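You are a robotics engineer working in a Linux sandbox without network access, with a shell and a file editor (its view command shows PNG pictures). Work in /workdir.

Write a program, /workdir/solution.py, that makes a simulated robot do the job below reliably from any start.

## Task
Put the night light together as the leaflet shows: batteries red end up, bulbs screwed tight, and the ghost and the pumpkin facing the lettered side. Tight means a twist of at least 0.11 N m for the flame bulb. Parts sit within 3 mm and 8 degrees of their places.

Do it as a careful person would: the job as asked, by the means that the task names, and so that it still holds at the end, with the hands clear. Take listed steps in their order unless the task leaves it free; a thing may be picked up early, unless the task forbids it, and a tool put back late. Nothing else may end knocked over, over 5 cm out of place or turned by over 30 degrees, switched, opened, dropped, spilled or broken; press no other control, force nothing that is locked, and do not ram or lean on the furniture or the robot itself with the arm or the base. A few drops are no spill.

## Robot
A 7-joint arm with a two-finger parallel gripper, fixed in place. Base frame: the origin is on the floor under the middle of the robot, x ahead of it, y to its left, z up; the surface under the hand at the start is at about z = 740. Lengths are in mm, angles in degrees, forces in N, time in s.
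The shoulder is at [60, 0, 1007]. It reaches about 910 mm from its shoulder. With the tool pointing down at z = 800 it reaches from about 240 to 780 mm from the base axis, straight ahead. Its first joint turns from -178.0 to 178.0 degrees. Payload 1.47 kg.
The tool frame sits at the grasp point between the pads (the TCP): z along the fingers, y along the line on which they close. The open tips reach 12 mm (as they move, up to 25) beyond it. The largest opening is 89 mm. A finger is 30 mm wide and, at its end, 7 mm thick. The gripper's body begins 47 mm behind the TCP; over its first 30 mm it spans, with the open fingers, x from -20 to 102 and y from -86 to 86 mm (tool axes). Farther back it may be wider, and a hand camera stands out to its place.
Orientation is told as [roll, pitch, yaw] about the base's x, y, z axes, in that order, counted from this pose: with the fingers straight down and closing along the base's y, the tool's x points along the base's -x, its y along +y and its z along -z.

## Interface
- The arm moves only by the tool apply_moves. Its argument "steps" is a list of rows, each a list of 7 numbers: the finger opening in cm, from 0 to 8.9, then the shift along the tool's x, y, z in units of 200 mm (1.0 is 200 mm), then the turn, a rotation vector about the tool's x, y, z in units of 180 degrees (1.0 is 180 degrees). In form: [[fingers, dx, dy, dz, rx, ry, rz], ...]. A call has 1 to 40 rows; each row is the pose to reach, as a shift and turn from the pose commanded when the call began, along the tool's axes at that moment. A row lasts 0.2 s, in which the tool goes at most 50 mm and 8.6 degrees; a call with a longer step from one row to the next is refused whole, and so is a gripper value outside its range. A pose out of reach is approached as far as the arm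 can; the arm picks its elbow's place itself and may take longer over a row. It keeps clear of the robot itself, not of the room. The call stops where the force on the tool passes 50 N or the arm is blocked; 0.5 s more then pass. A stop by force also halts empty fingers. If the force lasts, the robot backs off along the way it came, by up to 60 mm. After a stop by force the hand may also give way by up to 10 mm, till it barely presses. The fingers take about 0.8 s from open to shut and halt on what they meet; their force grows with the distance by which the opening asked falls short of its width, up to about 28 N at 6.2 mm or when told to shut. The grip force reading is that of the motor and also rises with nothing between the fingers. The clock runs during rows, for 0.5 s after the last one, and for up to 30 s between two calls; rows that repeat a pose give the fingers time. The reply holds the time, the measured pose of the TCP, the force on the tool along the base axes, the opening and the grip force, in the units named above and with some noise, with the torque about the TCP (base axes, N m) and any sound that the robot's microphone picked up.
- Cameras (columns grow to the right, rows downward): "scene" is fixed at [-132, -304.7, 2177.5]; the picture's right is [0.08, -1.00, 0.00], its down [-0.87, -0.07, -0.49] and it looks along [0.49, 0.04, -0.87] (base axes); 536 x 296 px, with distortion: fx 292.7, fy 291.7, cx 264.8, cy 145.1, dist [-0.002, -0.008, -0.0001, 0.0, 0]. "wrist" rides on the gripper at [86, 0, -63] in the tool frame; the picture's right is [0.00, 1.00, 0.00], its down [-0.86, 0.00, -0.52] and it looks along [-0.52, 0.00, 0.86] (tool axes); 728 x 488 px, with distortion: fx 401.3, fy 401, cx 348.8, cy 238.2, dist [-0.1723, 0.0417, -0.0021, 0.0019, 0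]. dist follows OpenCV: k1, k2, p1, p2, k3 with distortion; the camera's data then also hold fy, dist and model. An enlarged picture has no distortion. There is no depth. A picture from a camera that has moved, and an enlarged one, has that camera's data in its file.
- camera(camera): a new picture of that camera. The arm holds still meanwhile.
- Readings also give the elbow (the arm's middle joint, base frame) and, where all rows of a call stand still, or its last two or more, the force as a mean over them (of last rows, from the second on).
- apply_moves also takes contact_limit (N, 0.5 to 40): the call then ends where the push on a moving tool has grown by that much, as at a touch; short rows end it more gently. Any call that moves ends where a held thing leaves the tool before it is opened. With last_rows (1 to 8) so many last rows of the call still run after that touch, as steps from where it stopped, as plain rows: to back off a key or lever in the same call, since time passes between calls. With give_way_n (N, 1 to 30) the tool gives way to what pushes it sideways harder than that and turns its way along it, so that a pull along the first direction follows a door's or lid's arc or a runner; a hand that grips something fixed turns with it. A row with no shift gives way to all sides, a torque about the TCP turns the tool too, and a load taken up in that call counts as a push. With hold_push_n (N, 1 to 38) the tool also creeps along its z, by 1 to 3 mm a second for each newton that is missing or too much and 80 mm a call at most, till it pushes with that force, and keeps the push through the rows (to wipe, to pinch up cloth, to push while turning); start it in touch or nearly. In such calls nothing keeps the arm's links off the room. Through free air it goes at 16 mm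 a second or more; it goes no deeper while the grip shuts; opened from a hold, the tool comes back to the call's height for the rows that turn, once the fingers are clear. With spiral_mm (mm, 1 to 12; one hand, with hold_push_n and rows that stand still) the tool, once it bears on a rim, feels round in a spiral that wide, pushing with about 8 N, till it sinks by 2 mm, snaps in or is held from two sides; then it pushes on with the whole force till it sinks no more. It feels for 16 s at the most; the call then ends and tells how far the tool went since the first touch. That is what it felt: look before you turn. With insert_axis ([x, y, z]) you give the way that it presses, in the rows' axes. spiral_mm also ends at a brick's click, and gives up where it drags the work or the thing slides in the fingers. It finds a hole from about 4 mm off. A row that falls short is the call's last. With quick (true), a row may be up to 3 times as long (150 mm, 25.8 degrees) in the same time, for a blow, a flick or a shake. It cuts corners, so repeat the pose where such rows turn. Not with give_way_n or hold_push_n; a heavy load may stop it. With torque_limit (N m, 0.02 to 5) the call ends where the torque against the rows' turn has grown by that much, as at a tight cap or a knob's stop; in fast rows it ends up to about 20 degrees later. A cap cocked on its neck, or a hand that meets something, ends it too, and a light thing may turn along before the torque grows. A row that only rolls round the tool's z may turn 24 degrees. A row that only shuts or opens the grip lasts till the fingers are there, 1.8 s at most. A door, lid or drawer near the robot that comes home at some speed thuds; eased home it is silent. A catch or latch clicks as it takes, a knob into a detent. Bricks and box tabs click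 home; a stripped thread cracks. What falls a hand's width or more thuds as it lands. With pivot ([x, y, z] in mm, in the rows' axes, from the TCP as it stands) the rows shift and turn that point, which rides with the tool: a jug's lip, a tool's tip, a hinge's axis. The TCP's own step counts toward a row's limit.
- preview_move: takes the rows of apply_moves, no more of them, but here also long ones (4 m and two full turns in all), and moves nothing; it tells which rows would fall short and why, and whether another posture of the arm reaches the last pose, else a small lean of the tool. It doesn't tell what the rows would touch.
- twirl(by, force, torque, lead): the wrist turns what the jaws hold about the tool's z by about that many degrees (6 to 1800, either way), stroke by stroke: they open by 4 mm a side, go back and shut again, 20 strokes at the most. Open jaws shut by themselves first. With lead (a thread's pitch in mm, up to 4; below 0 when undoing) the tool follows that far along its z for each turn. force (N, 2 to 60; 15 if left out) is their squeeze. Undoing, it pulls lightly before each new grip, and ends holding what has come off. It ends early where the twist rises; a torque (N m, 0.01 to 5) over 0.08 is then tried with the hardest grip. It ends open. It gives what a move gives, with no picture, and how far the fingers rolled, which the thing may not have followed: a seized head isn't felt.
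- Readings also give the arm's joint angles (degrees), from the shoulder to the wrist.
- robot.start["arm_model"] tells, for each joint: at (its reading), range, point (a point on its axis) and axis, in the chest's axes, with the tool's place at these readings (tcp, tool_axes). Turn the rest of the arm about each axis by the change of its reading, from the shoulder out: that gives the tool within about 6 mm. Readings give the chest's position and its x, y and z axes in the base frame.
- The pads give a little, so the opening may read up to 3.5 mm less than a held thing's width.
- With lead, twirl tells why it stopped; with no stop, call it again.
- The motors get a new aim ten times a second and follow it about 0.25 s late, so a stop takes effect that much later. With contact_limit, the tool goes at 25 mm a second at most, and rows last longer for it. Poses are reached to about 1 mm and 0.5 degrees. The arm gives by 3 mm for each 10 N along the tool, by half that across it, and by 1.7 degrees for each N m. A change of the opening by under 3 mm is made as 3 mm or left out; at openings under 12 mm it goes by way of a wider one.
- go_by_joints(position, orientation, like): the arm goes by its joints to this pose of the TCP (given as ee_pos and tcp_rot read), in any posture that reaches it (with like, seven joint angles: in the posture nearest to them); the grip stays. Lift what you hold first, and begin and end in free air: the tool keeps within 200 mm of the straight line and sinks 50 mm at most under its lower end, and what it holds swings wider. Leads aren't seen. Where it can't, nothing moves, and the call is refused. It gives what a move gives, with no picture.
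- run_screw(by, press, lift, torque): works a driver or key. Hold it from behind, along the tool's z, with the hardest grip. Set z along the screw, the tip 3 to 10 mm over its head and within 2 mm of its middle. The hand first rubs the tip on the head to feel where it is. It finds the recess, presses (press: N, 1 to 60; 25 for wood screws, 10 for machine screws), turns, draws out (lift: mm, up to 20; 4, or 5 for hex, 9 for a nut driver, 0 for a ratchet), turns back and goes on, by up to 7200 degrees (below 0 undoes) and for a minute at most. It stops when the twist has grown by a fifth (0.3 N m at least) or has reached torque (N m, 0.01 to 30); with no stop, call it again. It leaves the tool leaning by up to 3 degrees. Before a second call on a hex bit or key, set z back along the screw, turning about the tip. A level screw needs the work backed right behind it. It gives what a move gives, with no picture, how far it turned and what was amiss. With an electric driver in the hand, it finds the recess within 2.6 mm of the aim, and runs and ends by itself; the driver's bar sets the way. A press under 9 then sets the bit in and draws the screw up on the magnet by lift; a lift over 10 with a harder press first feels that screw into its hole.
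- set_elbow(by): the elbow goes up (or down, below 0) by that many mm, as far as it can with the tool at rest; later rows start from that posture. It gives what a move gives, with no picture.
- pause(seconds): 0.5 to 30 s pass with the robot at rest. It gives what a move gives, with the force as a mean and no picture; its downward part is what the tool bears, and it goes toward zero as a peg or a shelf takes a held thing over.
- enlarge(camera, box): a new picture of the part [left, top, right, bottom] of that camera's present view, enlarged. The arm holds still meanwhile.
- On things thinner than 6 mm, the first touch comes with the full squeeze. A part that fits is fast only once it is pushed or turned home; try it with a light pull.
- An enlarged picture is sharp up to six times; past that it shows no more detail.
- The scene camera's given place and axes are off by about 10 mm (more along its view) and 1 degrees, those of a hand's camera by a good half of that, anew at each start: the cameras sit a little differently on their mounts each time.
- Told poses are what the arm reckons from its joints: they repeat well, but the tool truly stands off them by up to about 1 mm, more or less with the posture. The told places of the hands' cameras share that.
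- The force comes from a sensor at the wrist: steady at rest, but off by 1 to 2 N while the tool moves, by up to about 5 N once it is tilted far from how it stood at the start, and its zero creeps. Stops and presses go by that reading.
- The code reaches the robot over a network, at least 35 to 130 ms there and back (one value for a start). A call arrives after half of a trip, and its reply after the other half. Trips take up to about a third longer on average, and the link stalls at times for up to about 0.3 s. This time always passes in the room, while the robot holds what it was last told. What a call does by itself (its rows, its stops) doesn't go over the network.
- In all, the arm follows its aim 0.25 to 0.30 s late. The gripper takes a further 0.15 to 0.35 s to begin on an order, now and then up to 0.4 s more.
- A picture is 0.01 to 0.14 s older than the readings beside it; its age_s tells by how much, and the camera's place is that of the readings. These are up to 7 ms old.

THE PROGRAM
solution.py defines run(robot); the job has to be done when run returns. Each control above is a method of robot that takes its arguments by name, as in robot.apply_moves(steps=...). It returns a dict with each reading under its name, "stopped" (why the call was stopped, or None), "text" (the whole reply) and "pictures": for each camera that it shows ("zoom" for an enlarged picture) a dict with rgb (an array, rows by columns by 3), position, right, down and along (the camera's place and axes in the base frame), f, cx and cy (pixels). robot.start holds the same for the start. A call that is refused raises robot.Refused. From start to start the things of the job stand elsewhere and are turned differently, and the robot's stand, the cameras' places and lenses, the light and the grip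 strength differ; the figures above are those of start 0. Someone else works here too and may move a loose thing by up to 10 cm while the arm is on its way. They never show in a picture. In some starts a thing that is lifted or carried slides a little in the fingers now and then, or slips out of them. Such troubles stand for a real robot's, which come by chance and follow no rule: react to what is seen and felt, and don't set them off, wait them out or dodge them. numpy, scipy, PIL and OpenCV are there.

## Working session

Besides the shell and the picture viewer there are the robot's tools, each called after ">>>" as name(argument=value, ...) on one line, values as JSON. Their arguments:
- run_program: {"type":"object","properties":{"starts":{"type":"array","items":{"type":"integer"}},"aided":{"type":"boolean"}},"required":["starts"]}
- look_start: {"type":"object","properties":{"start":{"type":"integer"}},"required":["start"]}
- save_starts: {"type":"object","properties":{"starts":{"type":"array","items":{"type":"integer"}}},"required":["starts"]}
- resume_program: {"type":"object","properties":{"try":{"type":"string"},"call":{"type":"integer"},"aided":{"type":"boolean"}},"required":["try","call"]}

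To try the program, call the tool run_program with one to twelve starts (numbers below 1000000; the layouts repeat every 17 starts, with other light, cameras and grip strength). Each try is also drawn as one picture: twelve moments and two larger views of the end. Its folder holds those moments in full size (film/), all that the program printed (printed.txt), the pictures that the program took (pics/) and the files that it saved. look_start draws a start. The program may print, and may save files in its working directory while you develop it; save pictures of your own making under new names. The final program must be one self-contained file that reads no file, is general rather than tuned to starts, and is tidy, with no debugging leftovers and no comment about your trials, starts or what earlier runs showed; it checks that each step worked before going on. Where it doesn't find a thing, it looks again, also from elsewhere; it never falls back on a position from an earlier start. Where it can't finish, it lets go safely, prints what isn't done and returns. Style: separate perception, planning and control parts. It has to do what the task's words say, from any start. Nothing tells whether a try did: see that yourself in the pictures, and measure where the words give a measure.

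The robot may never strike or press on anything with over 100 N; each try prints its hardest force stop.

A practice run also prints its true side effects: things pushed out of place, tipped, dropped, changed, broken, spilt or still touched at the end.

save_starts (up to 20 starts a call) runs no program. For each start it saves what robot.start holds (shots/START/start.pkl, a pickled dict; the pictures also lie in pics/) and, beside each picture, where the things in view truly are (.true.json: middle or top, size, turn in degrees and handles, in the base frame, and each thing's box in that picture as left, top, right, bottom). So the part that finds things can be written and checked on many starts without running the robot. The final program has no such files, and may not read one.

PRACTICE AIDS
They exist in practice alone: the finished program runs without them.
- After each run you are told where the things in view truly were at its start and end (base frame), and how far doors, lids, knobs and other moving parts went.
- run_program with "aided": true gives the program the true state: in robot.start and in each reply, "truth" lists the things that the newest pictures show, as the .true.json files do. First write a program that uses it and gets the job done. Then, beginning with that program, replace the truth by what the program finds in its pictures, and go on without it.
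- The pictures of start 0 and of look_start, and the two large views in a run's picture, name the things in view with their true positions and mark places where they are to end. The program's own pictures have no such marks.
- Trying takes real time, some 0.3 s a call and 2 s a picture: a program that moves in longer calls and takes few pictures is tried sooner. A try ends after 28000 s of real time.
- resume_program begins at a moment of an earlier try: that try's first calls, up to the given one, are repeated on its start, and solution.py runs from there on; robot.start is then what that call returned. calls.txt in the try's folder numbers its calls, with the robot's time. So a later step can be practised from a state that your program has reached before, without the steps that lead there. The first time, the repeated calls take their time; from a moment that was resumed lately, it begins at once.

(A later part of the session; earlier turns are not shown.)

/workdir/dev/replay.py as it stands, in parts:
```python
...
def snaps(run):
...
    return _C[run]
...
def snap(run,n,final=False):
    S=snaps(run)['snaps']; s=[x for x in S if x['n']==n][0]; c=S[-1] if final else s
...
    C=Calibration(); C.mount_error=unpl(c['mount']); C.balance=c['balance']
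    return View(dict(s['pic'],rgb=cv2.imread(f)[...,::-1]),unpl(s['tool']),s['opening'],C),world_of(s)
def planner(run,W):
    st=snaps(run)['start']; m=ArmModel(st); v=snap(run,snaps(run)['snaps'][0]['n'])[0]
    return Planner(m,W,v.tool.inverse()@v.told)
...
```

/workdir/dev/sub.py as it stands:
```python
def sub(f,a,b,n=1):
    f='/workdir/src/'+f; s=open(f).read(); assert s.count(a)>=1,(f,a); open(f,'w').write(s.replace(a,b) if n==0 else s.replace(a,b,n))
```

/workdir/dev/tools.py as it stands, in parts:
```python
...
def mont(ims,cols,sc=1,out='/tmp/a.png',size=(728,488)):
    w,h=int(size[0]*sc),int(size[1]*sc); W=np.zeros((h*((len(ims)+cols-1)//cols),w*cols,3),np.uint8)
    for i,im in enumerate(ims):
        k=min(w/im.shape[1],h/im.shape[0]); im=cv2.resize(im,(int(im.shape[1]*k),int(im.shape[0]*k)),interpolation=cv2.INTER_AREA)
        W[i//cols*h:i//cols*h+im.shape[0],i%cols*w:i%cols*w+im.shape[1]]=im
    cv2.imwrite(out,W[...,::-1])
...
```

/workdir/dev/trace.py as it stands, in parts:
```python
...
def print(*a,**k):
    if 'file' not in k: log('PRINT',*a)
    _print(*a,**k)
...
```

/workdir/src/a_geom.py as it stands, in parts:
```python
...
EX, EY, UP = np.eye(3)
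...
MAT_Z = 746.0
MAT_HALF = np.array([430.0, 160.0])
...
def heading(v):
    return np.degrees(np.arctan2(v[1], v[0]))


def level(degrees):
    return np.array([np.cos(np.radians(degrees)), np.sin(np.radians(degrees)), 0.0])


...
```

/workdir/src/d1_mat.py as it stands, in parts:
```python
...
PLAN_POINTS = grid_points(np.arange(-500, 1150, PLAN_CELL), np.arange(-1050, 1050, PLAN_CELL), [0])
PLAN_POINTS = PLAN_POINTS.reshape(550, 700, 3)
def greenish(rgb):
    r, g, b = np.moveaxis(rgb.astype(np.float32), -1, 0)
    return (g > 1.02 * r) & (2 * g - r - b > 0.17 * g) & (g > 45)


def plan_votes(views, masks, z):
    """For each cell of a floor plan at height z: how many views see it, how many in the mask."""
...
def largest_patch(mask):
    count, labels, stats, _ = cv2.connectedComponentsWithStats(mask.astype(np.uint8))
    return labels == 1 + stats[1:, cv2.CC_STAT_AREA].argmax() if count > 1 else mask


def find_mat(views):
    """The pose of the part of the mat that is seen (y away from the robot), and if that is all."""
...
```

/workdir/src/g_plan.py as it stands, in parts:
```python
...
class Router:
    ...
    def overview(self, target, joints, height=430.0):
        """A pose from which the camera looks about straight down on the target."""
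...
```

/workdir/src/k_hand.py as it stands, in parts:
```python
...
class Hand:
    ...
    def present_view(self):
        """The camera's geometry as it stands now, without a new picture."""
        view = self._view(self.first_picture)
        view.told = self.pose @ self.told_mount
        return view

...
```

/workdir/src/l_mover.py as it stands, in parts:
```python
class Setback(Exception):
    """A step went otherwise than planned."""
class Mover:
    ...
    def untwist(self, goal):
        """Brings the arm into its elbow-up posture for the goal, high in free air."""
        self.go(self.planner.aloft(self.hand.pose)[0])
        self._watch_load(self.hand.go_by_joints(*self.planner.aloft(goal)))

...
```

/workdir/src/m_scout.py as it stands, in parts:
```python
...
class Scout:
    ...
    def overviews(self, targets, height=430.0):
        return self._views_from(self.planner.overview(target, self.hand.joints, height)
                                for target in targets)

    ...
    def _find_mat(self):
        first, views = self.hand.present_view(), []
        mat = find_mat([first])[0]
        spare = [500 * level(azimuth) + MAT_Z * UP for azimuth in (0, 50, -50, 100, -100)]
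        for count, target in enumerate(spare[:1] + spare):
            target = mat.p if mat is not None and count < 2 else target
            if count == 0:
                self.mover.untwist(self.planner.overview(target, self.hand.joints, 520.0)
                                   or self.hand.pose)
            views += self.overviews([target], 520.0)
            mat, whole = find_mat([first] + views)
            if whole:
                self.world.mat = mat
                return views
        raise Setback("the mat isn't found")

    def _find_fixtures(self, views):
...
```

```bash
cd /workdir; cat src/d1_mat.py src/l_mover.py src/k_hand.py; cat dev/trace.py dev/replay.py
```

```text
PLAN_CELL = 3.0
PLAN_POINTS = grid_points(np.arange(-500, 1150, PLAN_CELL), np.arange(-1050, 1050, PLAN_CELL), [0])
PLAN_POINTS = PLAN_POINTS.reshape(550, 700, 3)


def greenish(rgb):
    r, g, b = np.moveaxis(rgb.astype(np.float32), -1, 0)
    return (g > 1.02 * r) & (2 * g - r - b > 0.17 * g) & (g > 45)


def plan_votes(views, masks, z):
    """For each cell of a floor plan at height z: how many views see it, how many in the mask."""
    points = PLAN_POINTS + z * UP
    seen, marked = np.zeros((2,) + points.shape[:2])
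    for view, mask in zip(views, masks):
        pixels = view.project(points)
        visible = view.framed(pixels)
        visible[visible] = ~view.behind_fingers(points[visible], margin=6.0)
        seen += visible
        marked += visible & (sample(mask.astype(np.float32), pixels) > 0.5)
    return seen, marked


def largest_patch(mask):
    count, labels, stats, _ = cv2.connectedComponentsWithStats(mask.astype(np.uint8))
    return labels == 1 + stats[1:, cv2.CC_STAT_AREA].argmax() if count > 1 else mask


def find_mat(views):
    """The pose of the part of the mat that is seen (y away from the robot), and if that is all."""
    seen, green = plan_votes(views, [greenish(cv2.blur(v.rgb, (5, 5))) for v in views], MAT_Z)
    mask = cv2.morphologyEx((green > 0.45 * seen).astype(np.uint8), cv2.MORPH_OPEN, np.ones((5, 5)))
    points = PLAN_POINTS[largest_patch(cv2.dilate(mask, np.ones((9, 9))) > 0) & (mask > 0)]
    if len(points) < 500:
        return None, False
    middle, size, angle = cv2.minAreaRect(points[:, :2].astype(np.float32))
    angle += 90 * (size[0] < size[1])
    angle += 180 * (level(angle + 90)[:2] @ middle < 0)
    whole = np.all(np.abs(np.sort(size)[::-1] - 2 * MAT_HALF) < 30)
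    return Pose([*middle, MAT_Z], turn(UP, angle)), bool(whole)


def white_balance(views):
    """The gains that give the mat its own colour."""
    colour = np.median(np.vstack([v.rgb[greenish(cv2.blur(v.rgb, (5, 5)))] for v in views]), axis=0)
    return MAT_COLOUR / MAT_COLOUR[1] * colour[1] / colour


class Setback(Exception):
    """A step went otherwise than planned."""


class Mover:
    """Takes the hand about the desk, and watches over what it holds."""

    SQUEEZE = 8.0

    def __init__(self, hand, planner):
        self.hand, self.planner, self.world = hand, planner, planner.world

    def go(self, *waypoints, **options):
        """Goes straight through these poses. Returns why it stopped, or None."""
        stopped = self.hand.move(*waypoints, **options)
        self._watch_load(stopped)
        return stopped

    def shift(self, by, **options):
        return self.go(self.hand.pose.shifted(by), **options)

    def _watch_load(self, stopped):
        hand, load = self.hand, self.world.load
        if load is None:
            return
        if stopped:
            hand.set_fingers(hand.asked_opening)
        load.pose = hand.pose @ load.held
        if hand.opening < hand.asked_opening + 1.5:
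            self.world.lose(load)
            raise Setback(f"the {load.kind} slipped out of the fingers")

    def _fly(self, goal):
        """Goes over everything to above the goal. Returns whether the posture is as planned."""
        hand, load = self.hand, self.world.load
        cargo = np.zeros((0, 3)) if load is None else load.held(load.shape.cloud[::5])
        way, joints = self.planner.route(hand.pose, hand.joints, goal, hand.asked_opening, cargo)
        return not self.go(*way) and np.abs(hand.joints - joints).max() < 35

    def untwist(self, goal):
        """Brings the arm into its elbow-up posture for the goal, high in free air."""
        self.go(self.planner.aloft(self.hand.pose)[0])
        self._watch_load(self.hand.go_by_joints(*self.planner.aloft(goal)))

    def travel(self, goal):
        """Goes to a pose in free air, coming down on it with care."""
        if not self._fly(goal):
            self.untwist(goal)
            self._fly(goal)
        above = self.hand.pose
        if not above.close_to(goal, 400, 10):
            raise Setback("the arm doesn't get there")
        stopped = self.go(goal, contact_limit=8) if not above.close_to(goal, 2, 1) else None
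        if stopped and not self.hand.pose.close_to(goal, 4, 2):
            self.go(above)
            raise Setback("the way down is barred")

    def grip(self, grasp):
        """Goes from above to the grasp, and shuts the fingers on the thing."""
        hand, thing, tool = self.hand, grasp.thing, grasp.tool
        tool = tool.shifted(max(0.0, 1.5 - self.planner.floor_gap(tool, grasp.width)) * UP)
        hover = tool.shifted(HOVER * approach(tool))
        self.go(hover)
        stopped = (self.go(tool.shifted(8 * approach(tool)), step=4, contact_limit=4)
                   or self.go(tool, step=1.5, contact_limit=3))
        if hand.pose.close_to(tool, 4, 3):
            if stopped:
                self.shift(1.0 * UP)
            hand.set_fingers(grasp.width - self.SQUEEZE)
            if abs(hand.opening + 0.7 - grasp.width) < 3.5:
                thing.pose = skewed(thing, grasp.skew)
                thing.held = hand.pose.inverse() @ thing.pose
                return
            hand.set_fingers(grasp.opening)
        self.go(hover, step=15)
        thing.misses += 1
        raise Setback(f"the fingers missed the {thing.kind}")

    def release(self):
        """Opens the fingers and draws them away."""
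        self.world.load.held = None
        self.hand.set_fingers(self.hand.opening + 10)
        self.shift(HOVER * approach(self.hand.pose), step=15)


# =============================================================================
# Control
# =============================================================================

def reported_pose(reply):
    turned = Rotation.from_euler("xyz", reply["tcp_rot"], degrees=True).as_matrix()
    return Pose(reply["ee_pos"], turned @ TOOL_DOWN)


def between(a, b, t):
    spin = Rotation.from_rotvec(t * turn_vector(a.R.T @ b.R), degrees=True).as_matrix()
    return Pose(a.p + t * (b.p - a.p), a.R @ spin)


class Hand:
    """Moves the tool and the fingers, and takes the pictures."""

    MAX_ROWS = 40

    def __init__(self, robot):
        self.robot, self.reply = robot, robot.start
        self.model = ArmModel(robot.start)
        self.asked_opening = 89.0
        self.calibration = Calibration()
        self.first_picture = robot.start["pictures"]["wrist"]
        self.told_mount = self.pose.inverse() @ self._view(self.first_picture).told

    @property
    def pose(self):
        return reported_pose(self.reply)

    @property
    def joints(self):
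        return np.array(self.reply["joint angles"], float)

    @property
    def opening(self):
        return float(self.reply["opening"])

    @property
    def force(self):
        return np.array(self.reply["ft_force"], float)

    def send(self, poses, **options):
        """One call through these poses. Returns why it stopped, or None."""
        base = self.pose
        rows = [[self.asked_opening / 10, *(base.local(pose.p) / 200),
                 *(turn_vector(base.R.T @ pose.R) / 180)] for pose in poses]
        self.reply = self.robot.apply_moves(steps=np.array(rows).tolist(), **options)
        short = [key for key in self.reply if key.startswith("out of reach")]
        return self.reply["stopped"] or (short[0] if short else None)

    def move(self, *waypoints, step=35.0, **options):
        """Goes straight from waypoint to waypoint. Returns why it stopped, or None."""
        poses = [self.pose]
        for goal in waypoints:
            start = poses[-1]
            count = int(np.ceil(max(np.linalg.norm(goal.p - start.p) / step, 1e-6,
                                    np.linalg.norm(turn_vector(start.R.T @ goal.R)) / 7.5)))
            poses += [between(start, goal, (i + 1) / count) for i in range(count)]
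        poses = poses[1:]
        while poses:
            base = self.pose.R
            count = 1
            while (count < min(len(poses), self.MAX_ROWS)
                   and np.linalg.norm(turn_vector(base.T @ poses[count].R)) < 100):
                count += 1
            stopped = self.send(poses[:count], **options)
            if stopped:
                return stopped
            poses = poses[count:]
        return None

    def set_fingers(self, opening):
        self.asked_opening = float(np.clip(opening, 0, 89))
        return self.send([self.pose] * 2)

    def go_by_joints(self, pose, joints):
        orientation = Rotation.from_matrix(pose.R @ TOOL_DOWN.T).as_euler("xyz", degrees=True)
        try:
            self.reply = self.robot.go_by_joints(position=pose.p.tolist(),
                                                 orientation=orientation.tolist(),
                                                 like=joints.tolist())
        except self.robot.Refused as refusal:
            return str(refusal)
        return self.reply["stopped"]

    def twirl(self, degrees, torque):
        """Screws what lies between the fingers. Returns whether the twist rose to the torque."""
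        self.reply = self.robot.twirl(by=degrees, force=15, torque=torque,
                                      lead=float(np.sign(degrees)) * THREAD_PITCH)
        self.asked_opening = self.opening
        return "rose to the torque" in (self.reply["stopped"] or "")

    def _view(self, picture):
        return View(picture, self.pose, self.opening, self.calibration)

    def look(self):
        return self._view(self.robot.camera(camera="wrist")["pictures"]["wrist"])

    def present_view(self):
        """The camera's geometry as it stands now, without a new picture."""
        view = self._view(self.first_picture)
        view.told = self.pose @ self.told_mount
        return view

    def look_at(self, points):
        """An enlarged picture that takes in these points."""
        view = self.present_view()
        pixels = np.clip(view.project(points), 0, view.size)
        low, high = pixels.min(axis=0), pixels.max(axis=0)
        half = view.size / 2 * np.clip(((high - low) / view.size).max(), 1 / 6, 1)
        middle = np.clip((low + high) / 2, half, view.size - half)
        box = np.r_[middle - half, middle + half].round().astype(int).tolist()
        return self._view(self.robot.enlarge(camera="wrist", box=box)["pictures"]["zoom"])




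# ---- development tracing ----
import pickle, time, traceback
np.set_printoptions(suppress=True,precision=1,linewidth=200)
_L=open('dev.log','w'); _S={'n':0,'A':None,'t0':time.time(),'truth':None}; _SNAP=[]
def log(*a):
    A=_S['A']; print('%4d %5.0fs'%(_S['n'],A.hand.reply['clock'] if A else 0),*a,file=_L,flush=True)
_print=print
def print(*a,**k):
    if 'file' not in k: log('PRINT',*a)
    _print(*a,**k)
class _Robot:
    def __init__(s,r): s._r=r; s.start=r.start; s.Refused=r.Refused
    def __getattr__(s,k):
        f=getattr(s._r,k)
        def g(**kw):
            _S['n']+=1
            try: r=f(**kw)
            except s.Refused as e: _S['n']-=_S.get('uncount',0); log('REFUSED',k,str(e)[:150]); raise
            if r.get('truth'): _S['truth']=r['truth']
            st=r.get('stopped'); snd=[(a,b) for a,b in r.items() if 'sound' in a or 'heard' in a]
            if st or snd: log('  stop',k,(st or '')[:90],r.get('ft_force'),snd or '')
            return r
        return g
def _pl(x):
    if isinstance(x,Pose): return ('P',x.p,x.R)
    if isinstance(x,Thing): return ('T',{k:_pl(v) for k,v in x.__dict__.items() if k!='shape'})
    if isinstance(x,list): return [_pl(v) for v in x]
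    return x
def _state():
    A=_S['A']; return dict(n=_S['n'],world={k:_pl(v) for k,v in A.world.__dict__.items()},mount=_pl(A.hand.calibration.mount_error),balance=A.hand.calibration.balance,asked=A.hand.asked_opening,joints=A.hand.joints,tool=_pl(A.hand.pose),opening=A.hand.opening)
_view0=Hand._view
def _view(self,p):
    v=_view0(self,p)
    if _S['A'] and p is not self.first_picture: _SNAP.append(dict(_state(),pic={k:x for k,x in p.items() if k!='rgb'}))
    return v
Hand._view=_view
NAMES={'collar':'drip collar','battery':'battery','bulb':'flame bulb','ghost':'ghost shade','pumpkin':'pumpkin shade','corn':'candy corn shade'}
def _terr(t):
    T=[x for x in _S['truth'] or [] if x['name']==NAMES.get(t.kind)]
    if not T: return ''
    x=min(T,key=lambda x:np.linalg.norm(x['centre']-t.middle)); return 'err %s tilt %.0f/%.0f'%(t.middle-x['centre'],t.tilt,x['tilt'])+(' yaw %.0f'%wrap(heading(t.pose.R[:,0])-x['yaw']) if t.kind in FACES else '')
def _wrapf(name,after,before=None,cls=None):
    f=getattr(cls,name) if cls else globals()[name]
    def g(*a,**k):
        b=before(*a,**k) if before else None
        r=f(*a,**k); after(r,b,*a); return r
    setattr(cls,name,g) if cls else globals().__setitem__(name,g)
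_fo=fit_outline
def fit_outline(*a,**k):
    r=_fo(*a,**k); _S['share']=round(r[1],2); return r
def _pitch(h):
    e=h.R.T@UP; y=h.R.T@EY; return np.degrees(np.arctan2(e@np.cross(y,UP),-e[2]))
_wrapf('relocate',lambda r,b,v,w,t:log(' relocate',t.kind,r,_S['share'],t.pose.p-b.p,_terr(t)),lambda v,w,t:t.pose)
_wrapf('find_in_hand',lambda r,b,v,w,t:log(' in_hand',r,_S['share'],t.held.p-b.p,'%.1f'%angle_between(t.held.axis,b.axis)),lambda v,w,t:t.held)
_wrapf('follow_stand',lambda r,b,v,w:log(' stand',r,_S['share'],w.stand.p-b.p),lambda v,w:w.stand)
_wrapf('find_candle',lambda r,b,v,w,i:log(' candle',round(r[1],2),r[0].p-w.tube_top(i).p))
_wrapf('find_on_tube',lambda r,b,v,w,t,top:log(' on_tube',t.kind,r,_S['share'],top.local(t.pose.p),_terr(t)))
_wrapf('read_face',lambda r,b,v,w,t:log(' face',t.kind,r,'%.0f'%wrap(heading(t.pose.R[:,0])-heading(b.R[:,0])),_terr(t)),lambda v,w,t:t.pose)
_wrapf('find_stand',lambda r,b,v,w:log(' find_stand',len(v),_S.get('share'),r and (r.p,round(heading(r.R[:,0]),1))))
_wrapf('vanished',lambda r,b,v,w:r and log(' vanished',[(t.kind,t.middle) for t in r]))
_wrapf('find_parts',lambda r,b,v,w,*a:log(' parts',len(v),[(t.kind,w.mat.local(t.middle)[:2].round().tolist(),round(t.tilt)) for t in w.things if t not in b and t.kind!='cup'],'missing',[k for k in KINDS if w.missing(k)]),lambda v,w,*a:list(w.things))
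_wrapf('calibrate',lambda r,b,v,w:log(' calibrate',len(v),round(r,2),v[0].calibration.mount_error.p,turn_vector(v[0].calibration.mount_error.R),w.stand.p,w.stand.p-b.p),lambda v,w:w.stand)
_wrapf('next_grasp',lambda g,b,s,k,i:log('GRASP',k,i,g and (g.thing.kind,'fit' if g.fitting else 'PARK','cost %.1f skew %d lean %.0f pitch %.0f'%(g.cost,g.skew,angle_between(g.tool.axis,-UP),_pitch(g.held)),g.thing.middle)),cls=Planner)
_wrapf('grip',lambda r,b,s,g:log(' grip',s.hand.opening,s.hand.reply['grasp_force'],s.hand.pose.p-g.tool.p,s.hand.joints),cls=Mover)
_wrapf('untwist',lambda r,b,s,g:log(' untwist',b,s.hand.joints),lambda s,g:s.hand.joints,cls=Mover)
_wrapf('lower',lambda r,b,s,t,top:log(' lower',r,top.local(t.pose.p),s.hand.force,s.hand.joints),cls=Assembler)
_wrapf('twirl',lambda r,b,s,*a:log(' twirl',r,s.reply.get('fingers rolled'),s.pose.p-b.p),lambda s,*a:s.pose,cls=Hand)
_STATES=[]
_wrapf('attempt',lambda *a:None,lambda s,k,i:(_STATES.append(_state()),log('STEP',k,i,'real %.0f cpu %.0f'%(time.time()-_S['t0'],time.process_time()))),cls=Assembler)
_init=Assembler.__init__
def _ainit(s,r): _init(s,r); _S['A']=s
Assembler.__init__=_ainit
_run=run
def run(robot):
    try: _run(_Robot(robot))
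    except Exception: log(traceback.format_exc()); raise
    finally:
        pickle.dump(dict(snaps=_SNAP,states=_STATES,start={k:v for k,v in robot.start.items() if k!='pictures'}),open('snap.pkl','wb')); log('END real %.0f'%(time.time()-_S['t0']))
exec(open('/workdir/dev/tools.py').read())
def unpl(x):
    if isinstance(x,tuple) and x and isinstance(x[0],str) and x[0]=='P': return Pose(x[1],x[2])
    if isinstance(x,tuple) and x and isinstance(x[0],str) and x[0]=='T':
        t=Thing(x[1]['kind'],None); t.__dict__.update({k:unpl(v) for k,v in x[1].items()}); return t
    if isinstance(x,list): return [unpl(v) for v in x]
    return x
_C={}
def snaps(run):
    if run not in _C: _C[run]=pickle.load(open(glob.glob(f'/workdir/runs/{run}/snap.pkl')[0],'rb'))
    return _C[run]
def world_of(s):
    W=World(); W.__dict__.update({k:unpl(v) for k,v in s['world'].items()}); return W
def snap(run,n,final=False):
    S=snaps(run)['snaps']; s=[x for x in S if x['n']==n][0]; c=S[-1] if final else s
    f=sorted((f for f in glob.glob(f'/workdir/runs/{run}/pics/*.png') if 'scene' not in f),key=lambda f:int(os.path.basename(f).split('_')[0]))[1+[x['n'] for x in S].index(n)]
    C=Calibration(); C.mount_error=unpl(c['mount']); C.balance=c['balance']
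    return View(dict(s['pic'],rgb=cv2.imread(f)[...,::-1]),unpl(s['tool']),s['opening'],C),world_of(s)
def planner(run,W):
    st=snaps(run)['start']; m=ArmModel(st); v=snap(run,snaps(run)['snaps'][0]['n'])[0]
    return Planner(m,W,v.tool.inverse()@v.told)
def label(im,t): cv2.putText(im,str(t),(5,25),0,.8,(255,255,0),2); return im
```

```bash
cd /workdir; ls runs/018_start17 runs/018_start17/pics; cat runs/018_start17/dev.log | head -60
```

```text
runs/018_start17:
calls.txt
dev.log
film
film.png
pics
printed.txt
snap.pkl
solution.py

runs/018_start17/pics:
000_scene.json
000_scene.png
000_wrist.json
000_wrist.png
005_wrist.json
005_wrist.png
007_wrist.json
007_wrist.png
009_wrist.json
009_wrist.png
017_wrist.json
017_wrist.png
021_wrist.json
021_wrist.png
028_wrist.json
028_wrist.png
   2     4s  untwist [  67.6  -25.5   -0.9  125.7   -0.4   79.7 -113.2] [ 47.7 -31.3   1.  137.9   1.1  40.3  -1. ]
  12    19s  untwist [ -0.8 -49.  -33.2 127.6 -41.3  66.8  31.6] [-54.4 -31.3  -1.2 138.1  -1.   39.9   0.6]
  20    44s  untwist [150.8 -42.2 -21.5 127.9 -38.2  68.7  47.9] [-104.1  -27.8   -2.2  135.7   -1.9   38.9    1.5]
  22    46s PRINT Giving up: the mat isn't found
  23    49s PRINT Not done: collar on the left tube, collar on the right tube, collar on the middle tube, battery on the left tube, battery on the right tube, battery on the middle tube, bulb on the left tube, bulb on the right tube, bulb on the middle tube, ghost on the left tube, corn on the right tube, pumpkin on the middle tube
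  23    49s END real 76
```

```bash
cd /workdir; cat dev/tools.py; cat > /tmp/t.py <<'E'
exec(open('/workdir/dev/replay.py').read())
run='018_start17'
fs=sorted(glob.glob(f'runs/{run}/pics/*wrist.png'))
ims=[cv2.imread(f)[...,::-1].copy() for f in fs[:4]]
ms=[np.dstack([greenish(cv2.blur(i,(5,5)))*255]*3).astype(np.uint8) for i in ims]
cv2.imwrite('/tmp/a.png',cv2.resize(np.vstack([np.hstack(ims[:3]),np.hstack(ms[:3])]),None,fx=.7,fy=.7)[...,::-1])
E
python3 /tmp/t.py
```

```text
import sys,glob,pickle,os
np_src=''.join(open(f).read() for f in sorted(glob.glob('/workdir/src/*.py')))
exec(compile(np_src,'solution_src','exec'))
np.set_printoptions(suppress=True,precision=2,linewidth=170)
def draw(view,body,pose,others=(),im=None,col=(255,0,255),sc=1):
    im=cv2.resize(view.rgb,None,fx=sc,fy=sc) if im is None else im
    e=Edges(view,body,pose,others,1.0)
    if len(e.points)==0: return im
    g,w=e.match(pose,0.4)
    for u,gg,ww in zip(view.project(e.start),g,w):
        ok=abs(gg)<max(.45,e.pixel) and ww>.05
        cv2.circle(im,tuple(int(x) for x in ((u+.5)*sc-.5)*16),int(16*1.3),col if ok else (0,255,255),-1,cv2.LINE_AA,4)
    return im
def mont(ims,cols,sc=1,out='/tmp/a.png',size=(728,488)):
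    w,h=int(size[0]*sc),int(size[1]*sc); W=np.zeros((h*((len(ims)+cols-1)//cols),w*cols,3),np.uint8)
    for i,im in enumerate(ims):
        k=min(w/im.shape[1],h/im.shape[0]); im=cv2.resize(im,(int(im.shape[1]*k),int(im.shape[0]*k)),interpolation=cv2.INTER_AREA)
        W[i//cols*h:i//cols*h+im.shape[0],i%cols*w:i%cols*w+im.shape[1]]=im
    cv2.imwrite(out,W[...,::-1])
def load(run):
    out=[]
    for tag,d,k in pickle.load(open(glob.glob(f'/workdir/runs/{run}*/log.pkl')[0],'rb')):
        v=View.__new__(View); v.__dict__={a:(Pose(b['p'],b['R']) if isinstance(b,dict) and 'R' in b else b) for a,b in d.items()}; out.append((tag,v,k))
    return out
```

View /tmp/a.png

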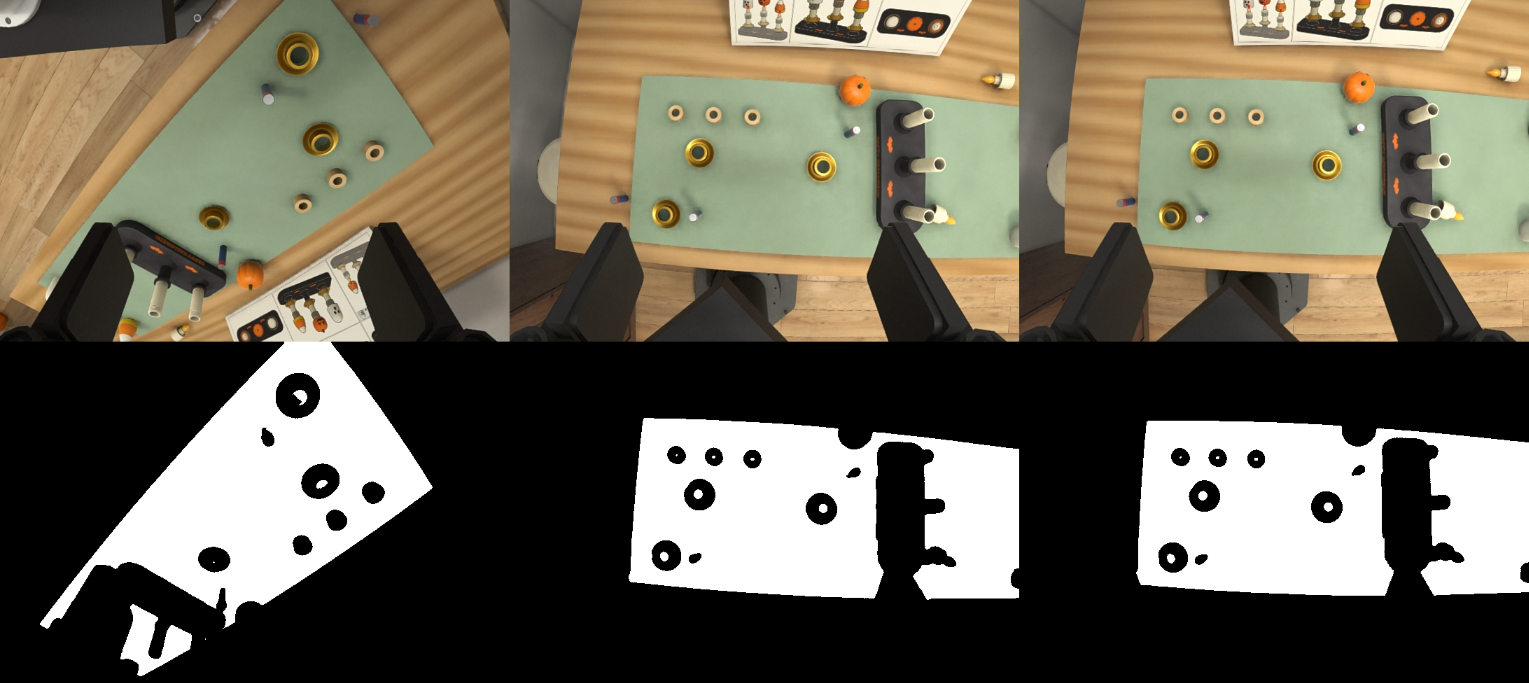

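```bash
cd /workdir; cat > /tmp/t.py <<'E'
exec(open('/workdir/dev/replay.py').read())
run='018_start17'
S=snaps(run)['snaps']
vs=[snap(run,s['n'])[0] for s in S]
ims=[]
for k in range(1,len(vs)+1):
    views=vs[:k]
    seen, green = plan_votes(views, [greenish(cv2.blur(v.rgb, (5, 5))) for v in views], MAT_Z)
    mask = cv2.morphologyEx((green > 0.45 * seen).astype(np.uint8), cv2.MORPH_OPEN, np.ones((5, 5)))
    lp=largest_patch(cv2.dilate(mask, np.ones((9, 9))) > 0)
    im=np.dstack([mask*255,(lp&(mask>0))*255,(seen>0)*90]).astype(np.uint8)
    m,w=find_mat(views); print(k,m and (m.p,heading(m.R[:,0])),w)
    ims.append(im)
print(MAT_HALF)
mont(ims,3,.7)
E
python3 /tmp/t.py
```

```text
1 (array([374.5, 337.5, 746. ]), np.float64(-45.00000000000002)) False
2 (array([377.5, 336. , 746. ]), np.float64(-45.00000000000002)) False
3 (array([377.5, 336. , 746. ]), np.float64(-45.00000000000002)) False
4 (array([377.5, 336. , 746. ]), np.float64(-45.00000000000002)) False
5 (array([377.5, 336. , 746. ]), np.float64(-45.00000000000002)) False
6 (array([377.5, 336. , 746. ]), np.float64(-45.00000000000002)) False
[430. 160.]
```

View /tmp/a.png

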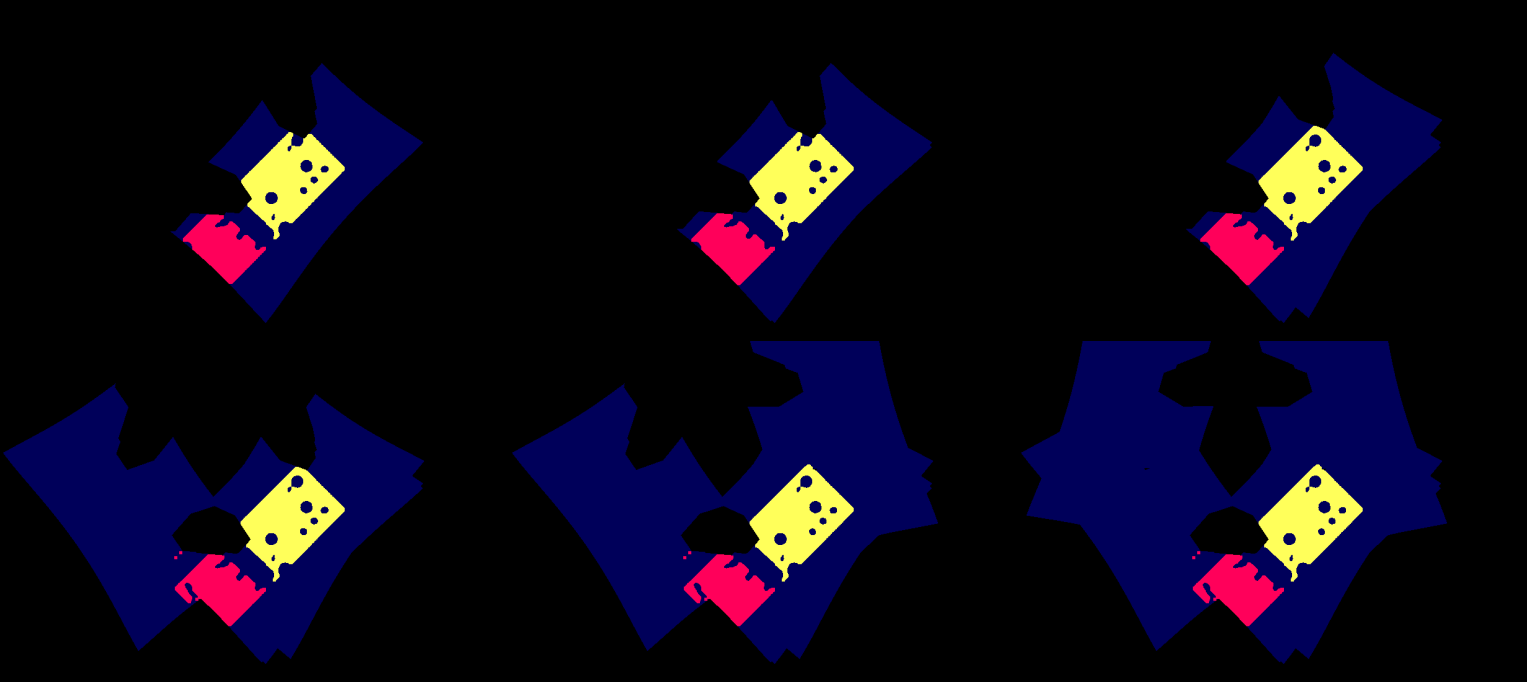

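```bash
cd /workdir; cat > /tmp/e.py <<'E'
exec(open('/workdir/dev/sub.py').read())
sub('src/d1_mat.py','''    points = PLAN_POINTS[largest_patch(cv2.dilate(mask, np.ones((9, 9))) > 0) & (mask > 0)]
''','''    _, labels, stats, _ = cv2.connectedComponentsWithStats(mask)
    mask[stats[labels, cv2.CC_STAT_AREA] < 400] = 0
    points = PLAN_POINTS[largest_patch(cv2.dilate(mask, np.ones((45, 45))) > 0) & (mask > 0)]
''')
sub('src/m_scout.py','''        first, views = self.hand.present_view(), []
        mat = find_mat([first])[0]
        spare = [500 * level(azimuth) + MAT_Z * UP for azimuth in (0, 50, -50, 100, -100)]
        for count, target in enumerate(spare[:1] + spare):
            target = mat.p if mat is not None and count < 2 else target
            if count == 0:
                self.mover.untwist(self.planner.overview(target, self.hand.joints, 520.0)
                                   or self.hand.pose)
            views += self.overviews([target], 520.0)
            mat, whole = find_mat([first] + views)
            if whole:
                self.world.mat = mat
                return views
        raise Setback("the mat isn't found")
''','''        """Looks along what is seen of the mat, or else round about, till all of it is seen."""
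        first, views = self.hand.present_view(), []
        mat = find_mat([first])[0]
        alongs, azimuths = [0, 0, -250, 250], [0, 50, -50, 100, -100]
        while azimuths:
            target = (mat(alongs.pop(0) * EX) if mat is not None and alongs
                      else 500 * level(azimuths.pop(0)) + MAT_Z * UP)
            if not views:
                self.mover.untwist(self.planner.overview(target, self.hand.joints, 520.0)
                                   or self.hand.pose)
            views += self.overviews([target], 520.0)
            mat, whole = find_mat([first] + views)
            if whole:
                break
        if mat is None:
            raise Setback("the mat isn't found")
        self.world.mat = mat
        return views
''')
E
python3 /tmp/e.py; grep -n "^EX\|EY" src/a_geom.py | head; python3 /tmp/t.py; grep -n "" runs/018_start33/dev.log | sed -n '1,12p'; grep -n "barred" runs/018_start33/dev.log | head -3
```

```text
20:EX, EY, UP = np.eye(3)
61:        axis = np.cross(a, EY if abs(a[1]) < 0.9 else EX)
1 (array([374.5, 337.5, 746. ]), np.float64(-45.00000000000002)) False
2 (array([377.5, 336. , 746. ]), np.float64(-45.00000000000002)) False
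3 (array([377.5, 336. , 746. ]), np.float64(-45.00000000000002)) False
4 (array([377.5, 336. , 746. ]), np.float64(-45.00000000000002)) False
5 (array([377.5, 336. , 746. ]), np.float64(-45.00000000000002)) False
6 (array([377.5, 336. , 746. ]), np.float64(-45.00000000000002)) False
[430. 160.]
1:   2     4s  untwist [  60.9  -25.9    0.4  130.3    0.1   75.6 -118.7] [ 47.4 -31.3   1.1 138.    1.6  40.1  -1.4]
2:   7    12s  untwist [ 48.7 -17.  -43.7 122.3  11.8  44.7 -48.1] [  1.8 -11.9  -1.6 118.7  27.9  51.4 -58.9]
3:  14    22s  untwist [ 20.5 -40.9  46.5 135.6  25.1  44.    8.8] [ 70.8 -26.4   5.4 132.8 -18.9  46.   41.2]
4:  29    49s  calibrate 10 0.89 [-5.4  3.7  7.3] [ 0.  -0.2 -0.1] [367.  422.7 746. ] [-6.3  2.   0. ]
5:  29    49s  parts 10 [('pumpkin', [5.0, -81.0], 1), ('collar', [-123.0, -69.0], 0), ('collar', [-249.0, -116.0], 0), ('ghost', [293.0, 83.0], 0), ('bulb', [226.0, 71.0], 90), ('corn', [349.0, -44.0], 0), ('collar', [-408.0, 167.0], 14), ('bulb', [369.0, 199.0], 109), ('bulb', [481.0, 10.0], 90), ('battery', [-266.0, 44.0], 0), ('battery', [-107.0, 159.0], 1), ('battery', [-325.0, 114.0], 0)] missing []
6:  29    49s  face pumpkin False -39 err [ 0.  -0.4 -0.1] tilt 1/0 yaw -39
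7:  29    49s  face ghost False 95 err [ 0.4 -1.1  0.3] tilt 0/0 yaw 21
8:  29    49s STEP collar 0 real 211 cpu 38
9:  29    49s GRASP collar 0 ('collar', 'fit', 'cost 1.3 skew 0 lean 0 pitch -0', array([ 66. , 474.8, 754.4]))
10:  34    92s  relocate collar True 0.83 [-0.2 -0.1  0.4] err [-0.2 -0.4 -0.3] tilt 0/0
11:  38   101s  grip 32.9 27.5 [ 0.3 -0.1 -0.5] [ 73.3  19.7  15.7 127.6  -9.1  33.5 133.5]
12:  42   107s  in_hand True 0.88 [-1.5  1.1  0.6] 1.4
114: 225   531s PRINT bulb, right tube: the way down is barred
117: 228   538s PRINT bulb, right tube: the way down is barred
120: 231   544s PRINT bulb, right tube: the way down is barredTraceback (most recent call last):
  File "/tmp/e.py", line 2, in <module>
    sub('src/d1_mat.py','''    points = PLAN_POINTS[largest_patch(cv2.dilate(mask, np.ones((9, 9))) > 0) & (mask > 0)]
    ~~~^^^^^^^^^^^^^^^^^^^^^^^^^^^^^^^^^^^^^^^^^^^^^^^^^^^^^^^^^^^^^^^^^^^^^^^^^^^^^^^^^^^^^^^^^^^^^^^^^^^^^^^^^^^^^^^
    ''','''    _, labels, stats, _ = cv2.connectedComponentsWithStats(mask)
    ^^^^^^^^^^^^^^^^^^^^^^^^^^^^^^^^^^^^^^^^^^^^^^^^^^^^^^^^^^^^^^^^^^^^^^^
        mask[stats[labels, cv2.CC_STAT_AREA] < 400] = 0
        ^^^^^^^^^^^^^^^^^^^^^^^^^^^^^^^^^^^^^^^^^^^^^^^
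        points = PLAN_POINTS[largest_patch(cv2.dilate(mask, np.ones((45, 45))) > 0) & (mask > 0)]
        ^^^^^^^^^^^^^^^^^^^^^^^^^^^^^^^^^^^^^^^^^^^^^^^^^^^^^^^^^^^^^^^^^^^^^^^^^^^^^^^^^^^^^^^^^
    ''')
    ^^^^
  File "<string>", line 2, in sub
FileNotFoundError: [Errno 2] No such file or directory: '/workdir/src/src/d1_mat.py'
```

```bash
cd /workdir; n=$(grep -n "barred" runs/018_start33/dev.log | head -1 | cut -d: -f1); sed -n "$((n-25)),$((n+20))p" runs/018_start33/dev.log | cut -c1-220; cat src/g_plan.py
```

```text
 180   351s  in_hand True 0.9 [ 1.  -0.2 -1.7] 0.7
 180   351s  stand True 0.63 [ 0.4 -0.8 -0.9]
 182   352s  in_hand True 0.97 [ 0.1  0.3 -1.3] 0.3
 182   352s  candle 0.83 [0.4 0.3 0.8]
 185   359s  lower True [ -0.5   0.5 -29.3] [-0.1  0.5  0. ] [  27.3   16.5   29.   109.4   -9.5   57.1 -118.3]
 188   362s  candle 0.87 [0.3 0.5 0.8]
 188   362s  on_tube battery True 0.87 [ -0.1   0.  -43. ] err [-0.3 -0.   1.8] tilt 0/0
 188   362s STEP bulb 0 real 705 cpu 52
 188   362s GRASP bulb 0 ('bulb', 'fit', 'cost 3.5 skew 0 lean 30 pitch 60', array([534.6, 271. , 761.6]))
 193   376s  relocate bulb True 1.0 [1.5 2.4 0.9] err [ 0.1 -1.7  0.6] tilt 90/90
 197   385s  grip 30.4 27.1 [ 0.3 -0.8  0.2] [ 34.5  27.1   0.  118.2 -55.4  31.5 107.9]
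 202   399s  in_hand True 0.89 [-1.8  0.3  1.7] 1.8
 202   399s  stand True 0.7 [-0.8 -0.2 -0.4]
 204   400s  in_hand True 0.88 [ 0.1 -0.4  0.5] 0.2
 204   400s  candle 0.79 [ 0.9 -1.4 -0.4]
 207   406s  lower True [-0.9  0.  -6.1] [-0.4  0.9  1.2] [ 68.   52.9  24.9  70.7 -58.1 108.6 -36.7]
 212   415s  candle 0.76 [ 0.9 -0.2  1.1]
 212   415s  on_tube bulb True 0.93 [-0.5 -0.  -6.7] err [ 0.3 -0.4  0.6] tilt 0/0
 216   490s  twirl False 1050.0 [-0.1  1.2 -4.8]
 217   490s   stop twirl the twist at the wrist rose to the torque asked for [-0.3, 0.0, 0.4] 
 217   512s  twirl True 10.0 [0.4 0.  0.2]
 220   515s  candle 0.78 [0.1 0.  0.1]
 220   515s  on_tube bulb True 0.93 [ -0.6  -0.1 -12.7] err [ 0.4 -0.4  0.7] tilt 0/0
 220   515s STEP bulb 2 real 937 cpu 55
 220   515s GRASP bulb 2 ('bulb', 'fit', 'cost 4.0 skew 0 lean 30 pitch 60', array([671.5,  47.2, 756. ]))
 225   531s PRINT bulb, right tube: the way down is barred
 225   531s STEP bulb 2 real 949 cpu 56
 225   531s GRASP bulb 2 ('bulb', 'fit', 'cost 4.0 skew 0 lean 30 pitch 60', array([671.5,  47.2, 756. ]))
 228   538s PRINT bulb, right tube: the way down is barred
 228   538s STEP bulb 2 real 954 cpu 56
 228   538s GRASP bulb 2 ('bulb', 'fit', 'cost 4.0 skew 0 lean 30 pitch 60', array([671.5,  47.2, 756. ]))
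 231   544s PRINT bulb, right tube: the way down is barred
 231   544s STEP bulb 2 real 959 cpu 57
 231   544s GRASP bulb 2 ('bulb', 'fit', 'cost 4.0 skew 0 lean 30 pitch 60', array([671.5,  47.2, 756. ]))
 234   551s PRINT bulb, right tube: the way down is barred
 234   551s STEP bulb 2 real 964 cpu 57
 234   551s GRASP bulb 2 ('bulb', 'fit', 'cost 4.0 skew 0 lean 30 pitch 60', array([671.5,  47.2, 756. ]))
 237   557s PRINT bulb, right tube: the way down is barred
 237   557s STEP bulb 2 real 969 cpu 58
 237   557s GRASP bulb 2 ('bulb', 'fit', 'cost 4.0 skew 0 lean 30 pitch 60', array([671.5,  47.2, 756. ]))
 240   564s PRINT bulb, right tube: the way down is barred
 240   564s STEP bulb 2 real 974 cpu 59
 240   564s GRASP bulb 2 ('bulb', 'fit', 'cost 4.0 skew 0 lean 30 pitch 60', array([671.5,  47.2, 756. ]))
 243   570s PRINT bulb, right tube: the way down is barred
 243   570s STEP bulb 2 real 979 cpu 59
 243   570s GRASP bulb 2 ('bulb', 'fit', 'cost 4.0 skew 0 lean 30 pitch 60', array([671.5,  47.2, 756. ]))
CORNERS = grid_points([0, 0.5, 1], [0, 1], [0, 1])


def hand_points(opening):
    low, high = hand_boxes(opening)
    return (low[:, None] + CORNERS * (high - low)[:, None]).reshape(-1, 3)


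def hand_gap(tool, opening, cloud, most=40.0):
    """The distance from the hand to the nearest of these points, up to a limit."""
    points, (lows, highs) = tool.local(cloud), hand_boxes(opening)
    points = points[np.all((points > lows.min(0) - most) & (points < highs.max(0) + most), axis=1)]
    for low, high in zip(lows, highs):
        close = points[np.all((points > low - most) & (points < high + most), axis=1)]
        if len(close):
            most = min(most, box_distance(close, low, high).min())
    return most


def by_cost(costs):
    """The indices of the finite costs, cheapest first."""
    return np.argsort(costs)[:np.isfinite(costs).sum()]


def approach(tool):
    """The way by which the hand comes to a grasp and leaves it."""
    return unit(UP - 1.5 * tool.axis)


class Router:
    """Finds viewpoints and ways that the arm reaches and that touch nothing."""

    def __init__(self, model, world, mount):
        self.model, self.world, self.mount = model, world, mount

    def floor_gap(self, tool, opening):
        points = tool(hand_points(opening))
        return (points[:, 2] - self.world.support(points, slack=4.0)).min()

    def arm_gap(self, joints, cloud):
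        """The room that the wrist and the forearm have."""
        points = self.model.forward(joints[None])[2][0]
        balls = np.vstack([np.linspace(points[3], points[5], 8), np.linspace(points[5], points[6], 4)])
        tall = cloud[cloud[:, 2] > balls[:, 2].min() - 100][::3]
        nearest = np.linalg.norm(tall[:, None] - balls, axis=2).min() if len(tall) else np.inf
        return min(nearest, balls[:, 2].min() - MAT_Z) - 60

    def ceiling(self):
        """The height above which the hand passes over the stand and all parts."""
        if self.world.stand is None:
            return DESK_Z + LEAFLET_TOP[2] + 20
        tops = [pose(shape.cloud)[:, 2].max() for shape, pose in self.world.solids()]
        return max(tops + [MAT_Z + TUBE_TOPS[1, 2]]) + 15

    def _overhead(self, pose, points, ceiling):
        """This pose, raised over the ceiling and drawn back from the leaflet."""
        pose = pose.shifted(max(0.0, ceiling - pose(points)[:, 2].min()) * UP)
        leaflet = self.world.leaflet
        if leaflet is not None:
            x, y, z = leaflet.local(pose(points)).T
            beside = (np.abs(x) < LEAFLET_HALF_WIDTH + 60) & (z < LEAFLET_TOP[2] + 40)
            if beside.any():
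                excess = (y - z * LEAFLET_TOP[1] / LEAFLET_TOP[2])[beside].max() + 35
                pose = pose.shifted(-max(0.0, excess) * leaflet.R[:, 1])
        return pose

    def within_reach(self, pose):
        inward = unit((self.model.shoulder - pose.p) * [1, 1, 0])
        options = [pose.shifted(d * inward) for d in (0, 15, 30, 50, 75, 105, 140, -30, -60)]
        Q, strain = self.model.solve(options)
        best = np.argmin(np.where(np.isfinite(strain), np.arange(len(options)), 99))
        return options[best], Q[best]

    def aloft(self, pose):
        """This orientation, high over the leaflet and near the robot, with its joint angles."""
        outward = (pose.p - 150 * pose.axis - self.model.shoulder) * [1, 1, 0]
        wrist = self.model.shoulder + unit(outward) * np.clip(np.linalg.norm(outward), 360, 460)
        place = [*(wrist + 150 * pose.axis)[:2], DESK_Z + LEAFLET_TOP[2] + 90]
        return self.within_reach(Pose(place, pose.R))

    def route(self, start, joints, goal, opening, load):
        """Waypoints up, over everything, to above the goal, and the joint angles there."""
        points, ceiling = np.vstack([hand_points(opening), load]), self.ceiling()
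        first, q_first = self.within_reach(self._overhead(start, points, ceiling))
        last, q_last = self.within_reach(self._overhead(goal, points, ceiling))
        roll = self.model.solve([goal])[0][0, 6]
        q_first[6] = joints[6] + wrap(q_first[6] - joints[6])
        q_last[6] = roll + wrap(q_last[6] - roll)
        count = 1 + int(max(np.linalg.norm(last.p - first.p) / 34,
                            np.abs(q_last - q_first).max() / 7))
        t = np.arange(1, count + 1)[:, None] / count
        frames = self.model.forward(q_first + t * (q_last - q_first))[1]
        way = [self._overhead(Pose(p, R), points, ceiling)
               for p, R in zip(first.p + t * (last.p - first.p), frames)]
        return [first] + way[:-1] + [last], q_last

    def tool_for_view(self, target, azimuth, elevation, distance, roll=0.0):
        """The tool pose from which the camera looks at the target toward this azimuth."""
        along = turn(level(azimuth + 90), elevation) @ level(azimuth)
        right = turn(along, roll) @ level(azimuth + 90)
        camera = Pose(target - distance * along, np.array([right, np.cross(along, right), along]).T)
        return camera @ self.mount.inverse()

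    def best_free(self, tools, costs, joints, opening=89.0, room=20.0):
        """The cheapest of these tool poses that is in reach and in free air, or None."""
        Q, strain = self.model.solve(tools)
        total = np.asarray(costs) + strain + np.abs(Q[:, 6] - joints[6]) / 400
        cloud = self.world.obstacles()
        lowest = self.ceiling() - MAT_Z if self.world.stand is None else 50
        for i in by_cost(total):
            if min(hand_gap(tools[i], opening, cloud), self.arm_gap(Q[i], cloud),
                   self.floor_gap(tools[i], opening) - lowest) > room:
                return tools[i]
        return None

    def overview(self, target, joints, height=430.0):
        """A pose from which the camera looks about straight down on the target."""
        outward = heading(target - self.model.shoulder)
        facing = outward if self.world.mat is None else heading(self.world.mat.R[:, 1])
        options = [(elevation, less, twist) for elevation in (88, 78, 68, 58)
                   for less in (0, 50, 100) for twist in (0, 25, -25, 50, -50)]
        tools = [self.tool_for_view(target, outward, elevation, height - less,
                                    180 + twist + wrap(outward - facing))
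                 for elevation, less, twist in options]
        return self.best_free(tools, [(90 - elevation) / 20 + less / 60 + abs(twist) / 25
                                      for elevation, less, twist in options], joints)

    def close_view(self, target, joints, azimuth=None, elevation=50.0, distance=210.0):
        """A pose for a near look at the target, toward about this azimuth if one is given."""
        outward = heading(target - self.model.shoulder)
        options = [(az, el, roll) for el in (elevation, elevation + 12, elevation + 24)
                   for az in (np.arange(0, 360, 30) + outward + 15 if azimuth is None
                              else azimuth + np.array([0, 15, -15, 30, -30, 45, -45]))
                   for roll in (0, 35, -35, 80, -80, 180)]
        tools = [self.tool_for_view(target, az, el, distance, roll) for az, el, roll in options]
        costs = [(0 if azimuth is None else abs(az - azimuth) / 20) + (el - elevation) / 12
                 + (angle_between(tool.axis, -UP) / 45) ** 2
                 for (az, el, _), tool in zip(options, tools)]
        return self.best_free(tools, costs, joints)

    def calibration_views(self, joints):
        """Poses about the stand that differ in roll, lean and height."""
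        middle = self.world.stand([0, 0, 110])
        outward = heading(middle - self.model.shoulder)
        for roll, lean, height, back in ((35, 0, 150, 40), (110, 0, 110, 0), (180, 25, 190, 20),
                                         (250, 0, 110, 0), (290, 20, 140, 0)):
            tools = [Pose(middle + height * UP - (back + more) * level(outward),
                          turn(UP, outward + roll + twist) @ turn(EY, lean) @ TOOL_DOWN)
                     for more in (0, 30, 60, 120) for twist in (0, 15, -15)]
            tool = self.best_free(tools, np.arange(len(tools)) / 10, joints, room=30.0)
            if tool is not None:
                yield tool
```

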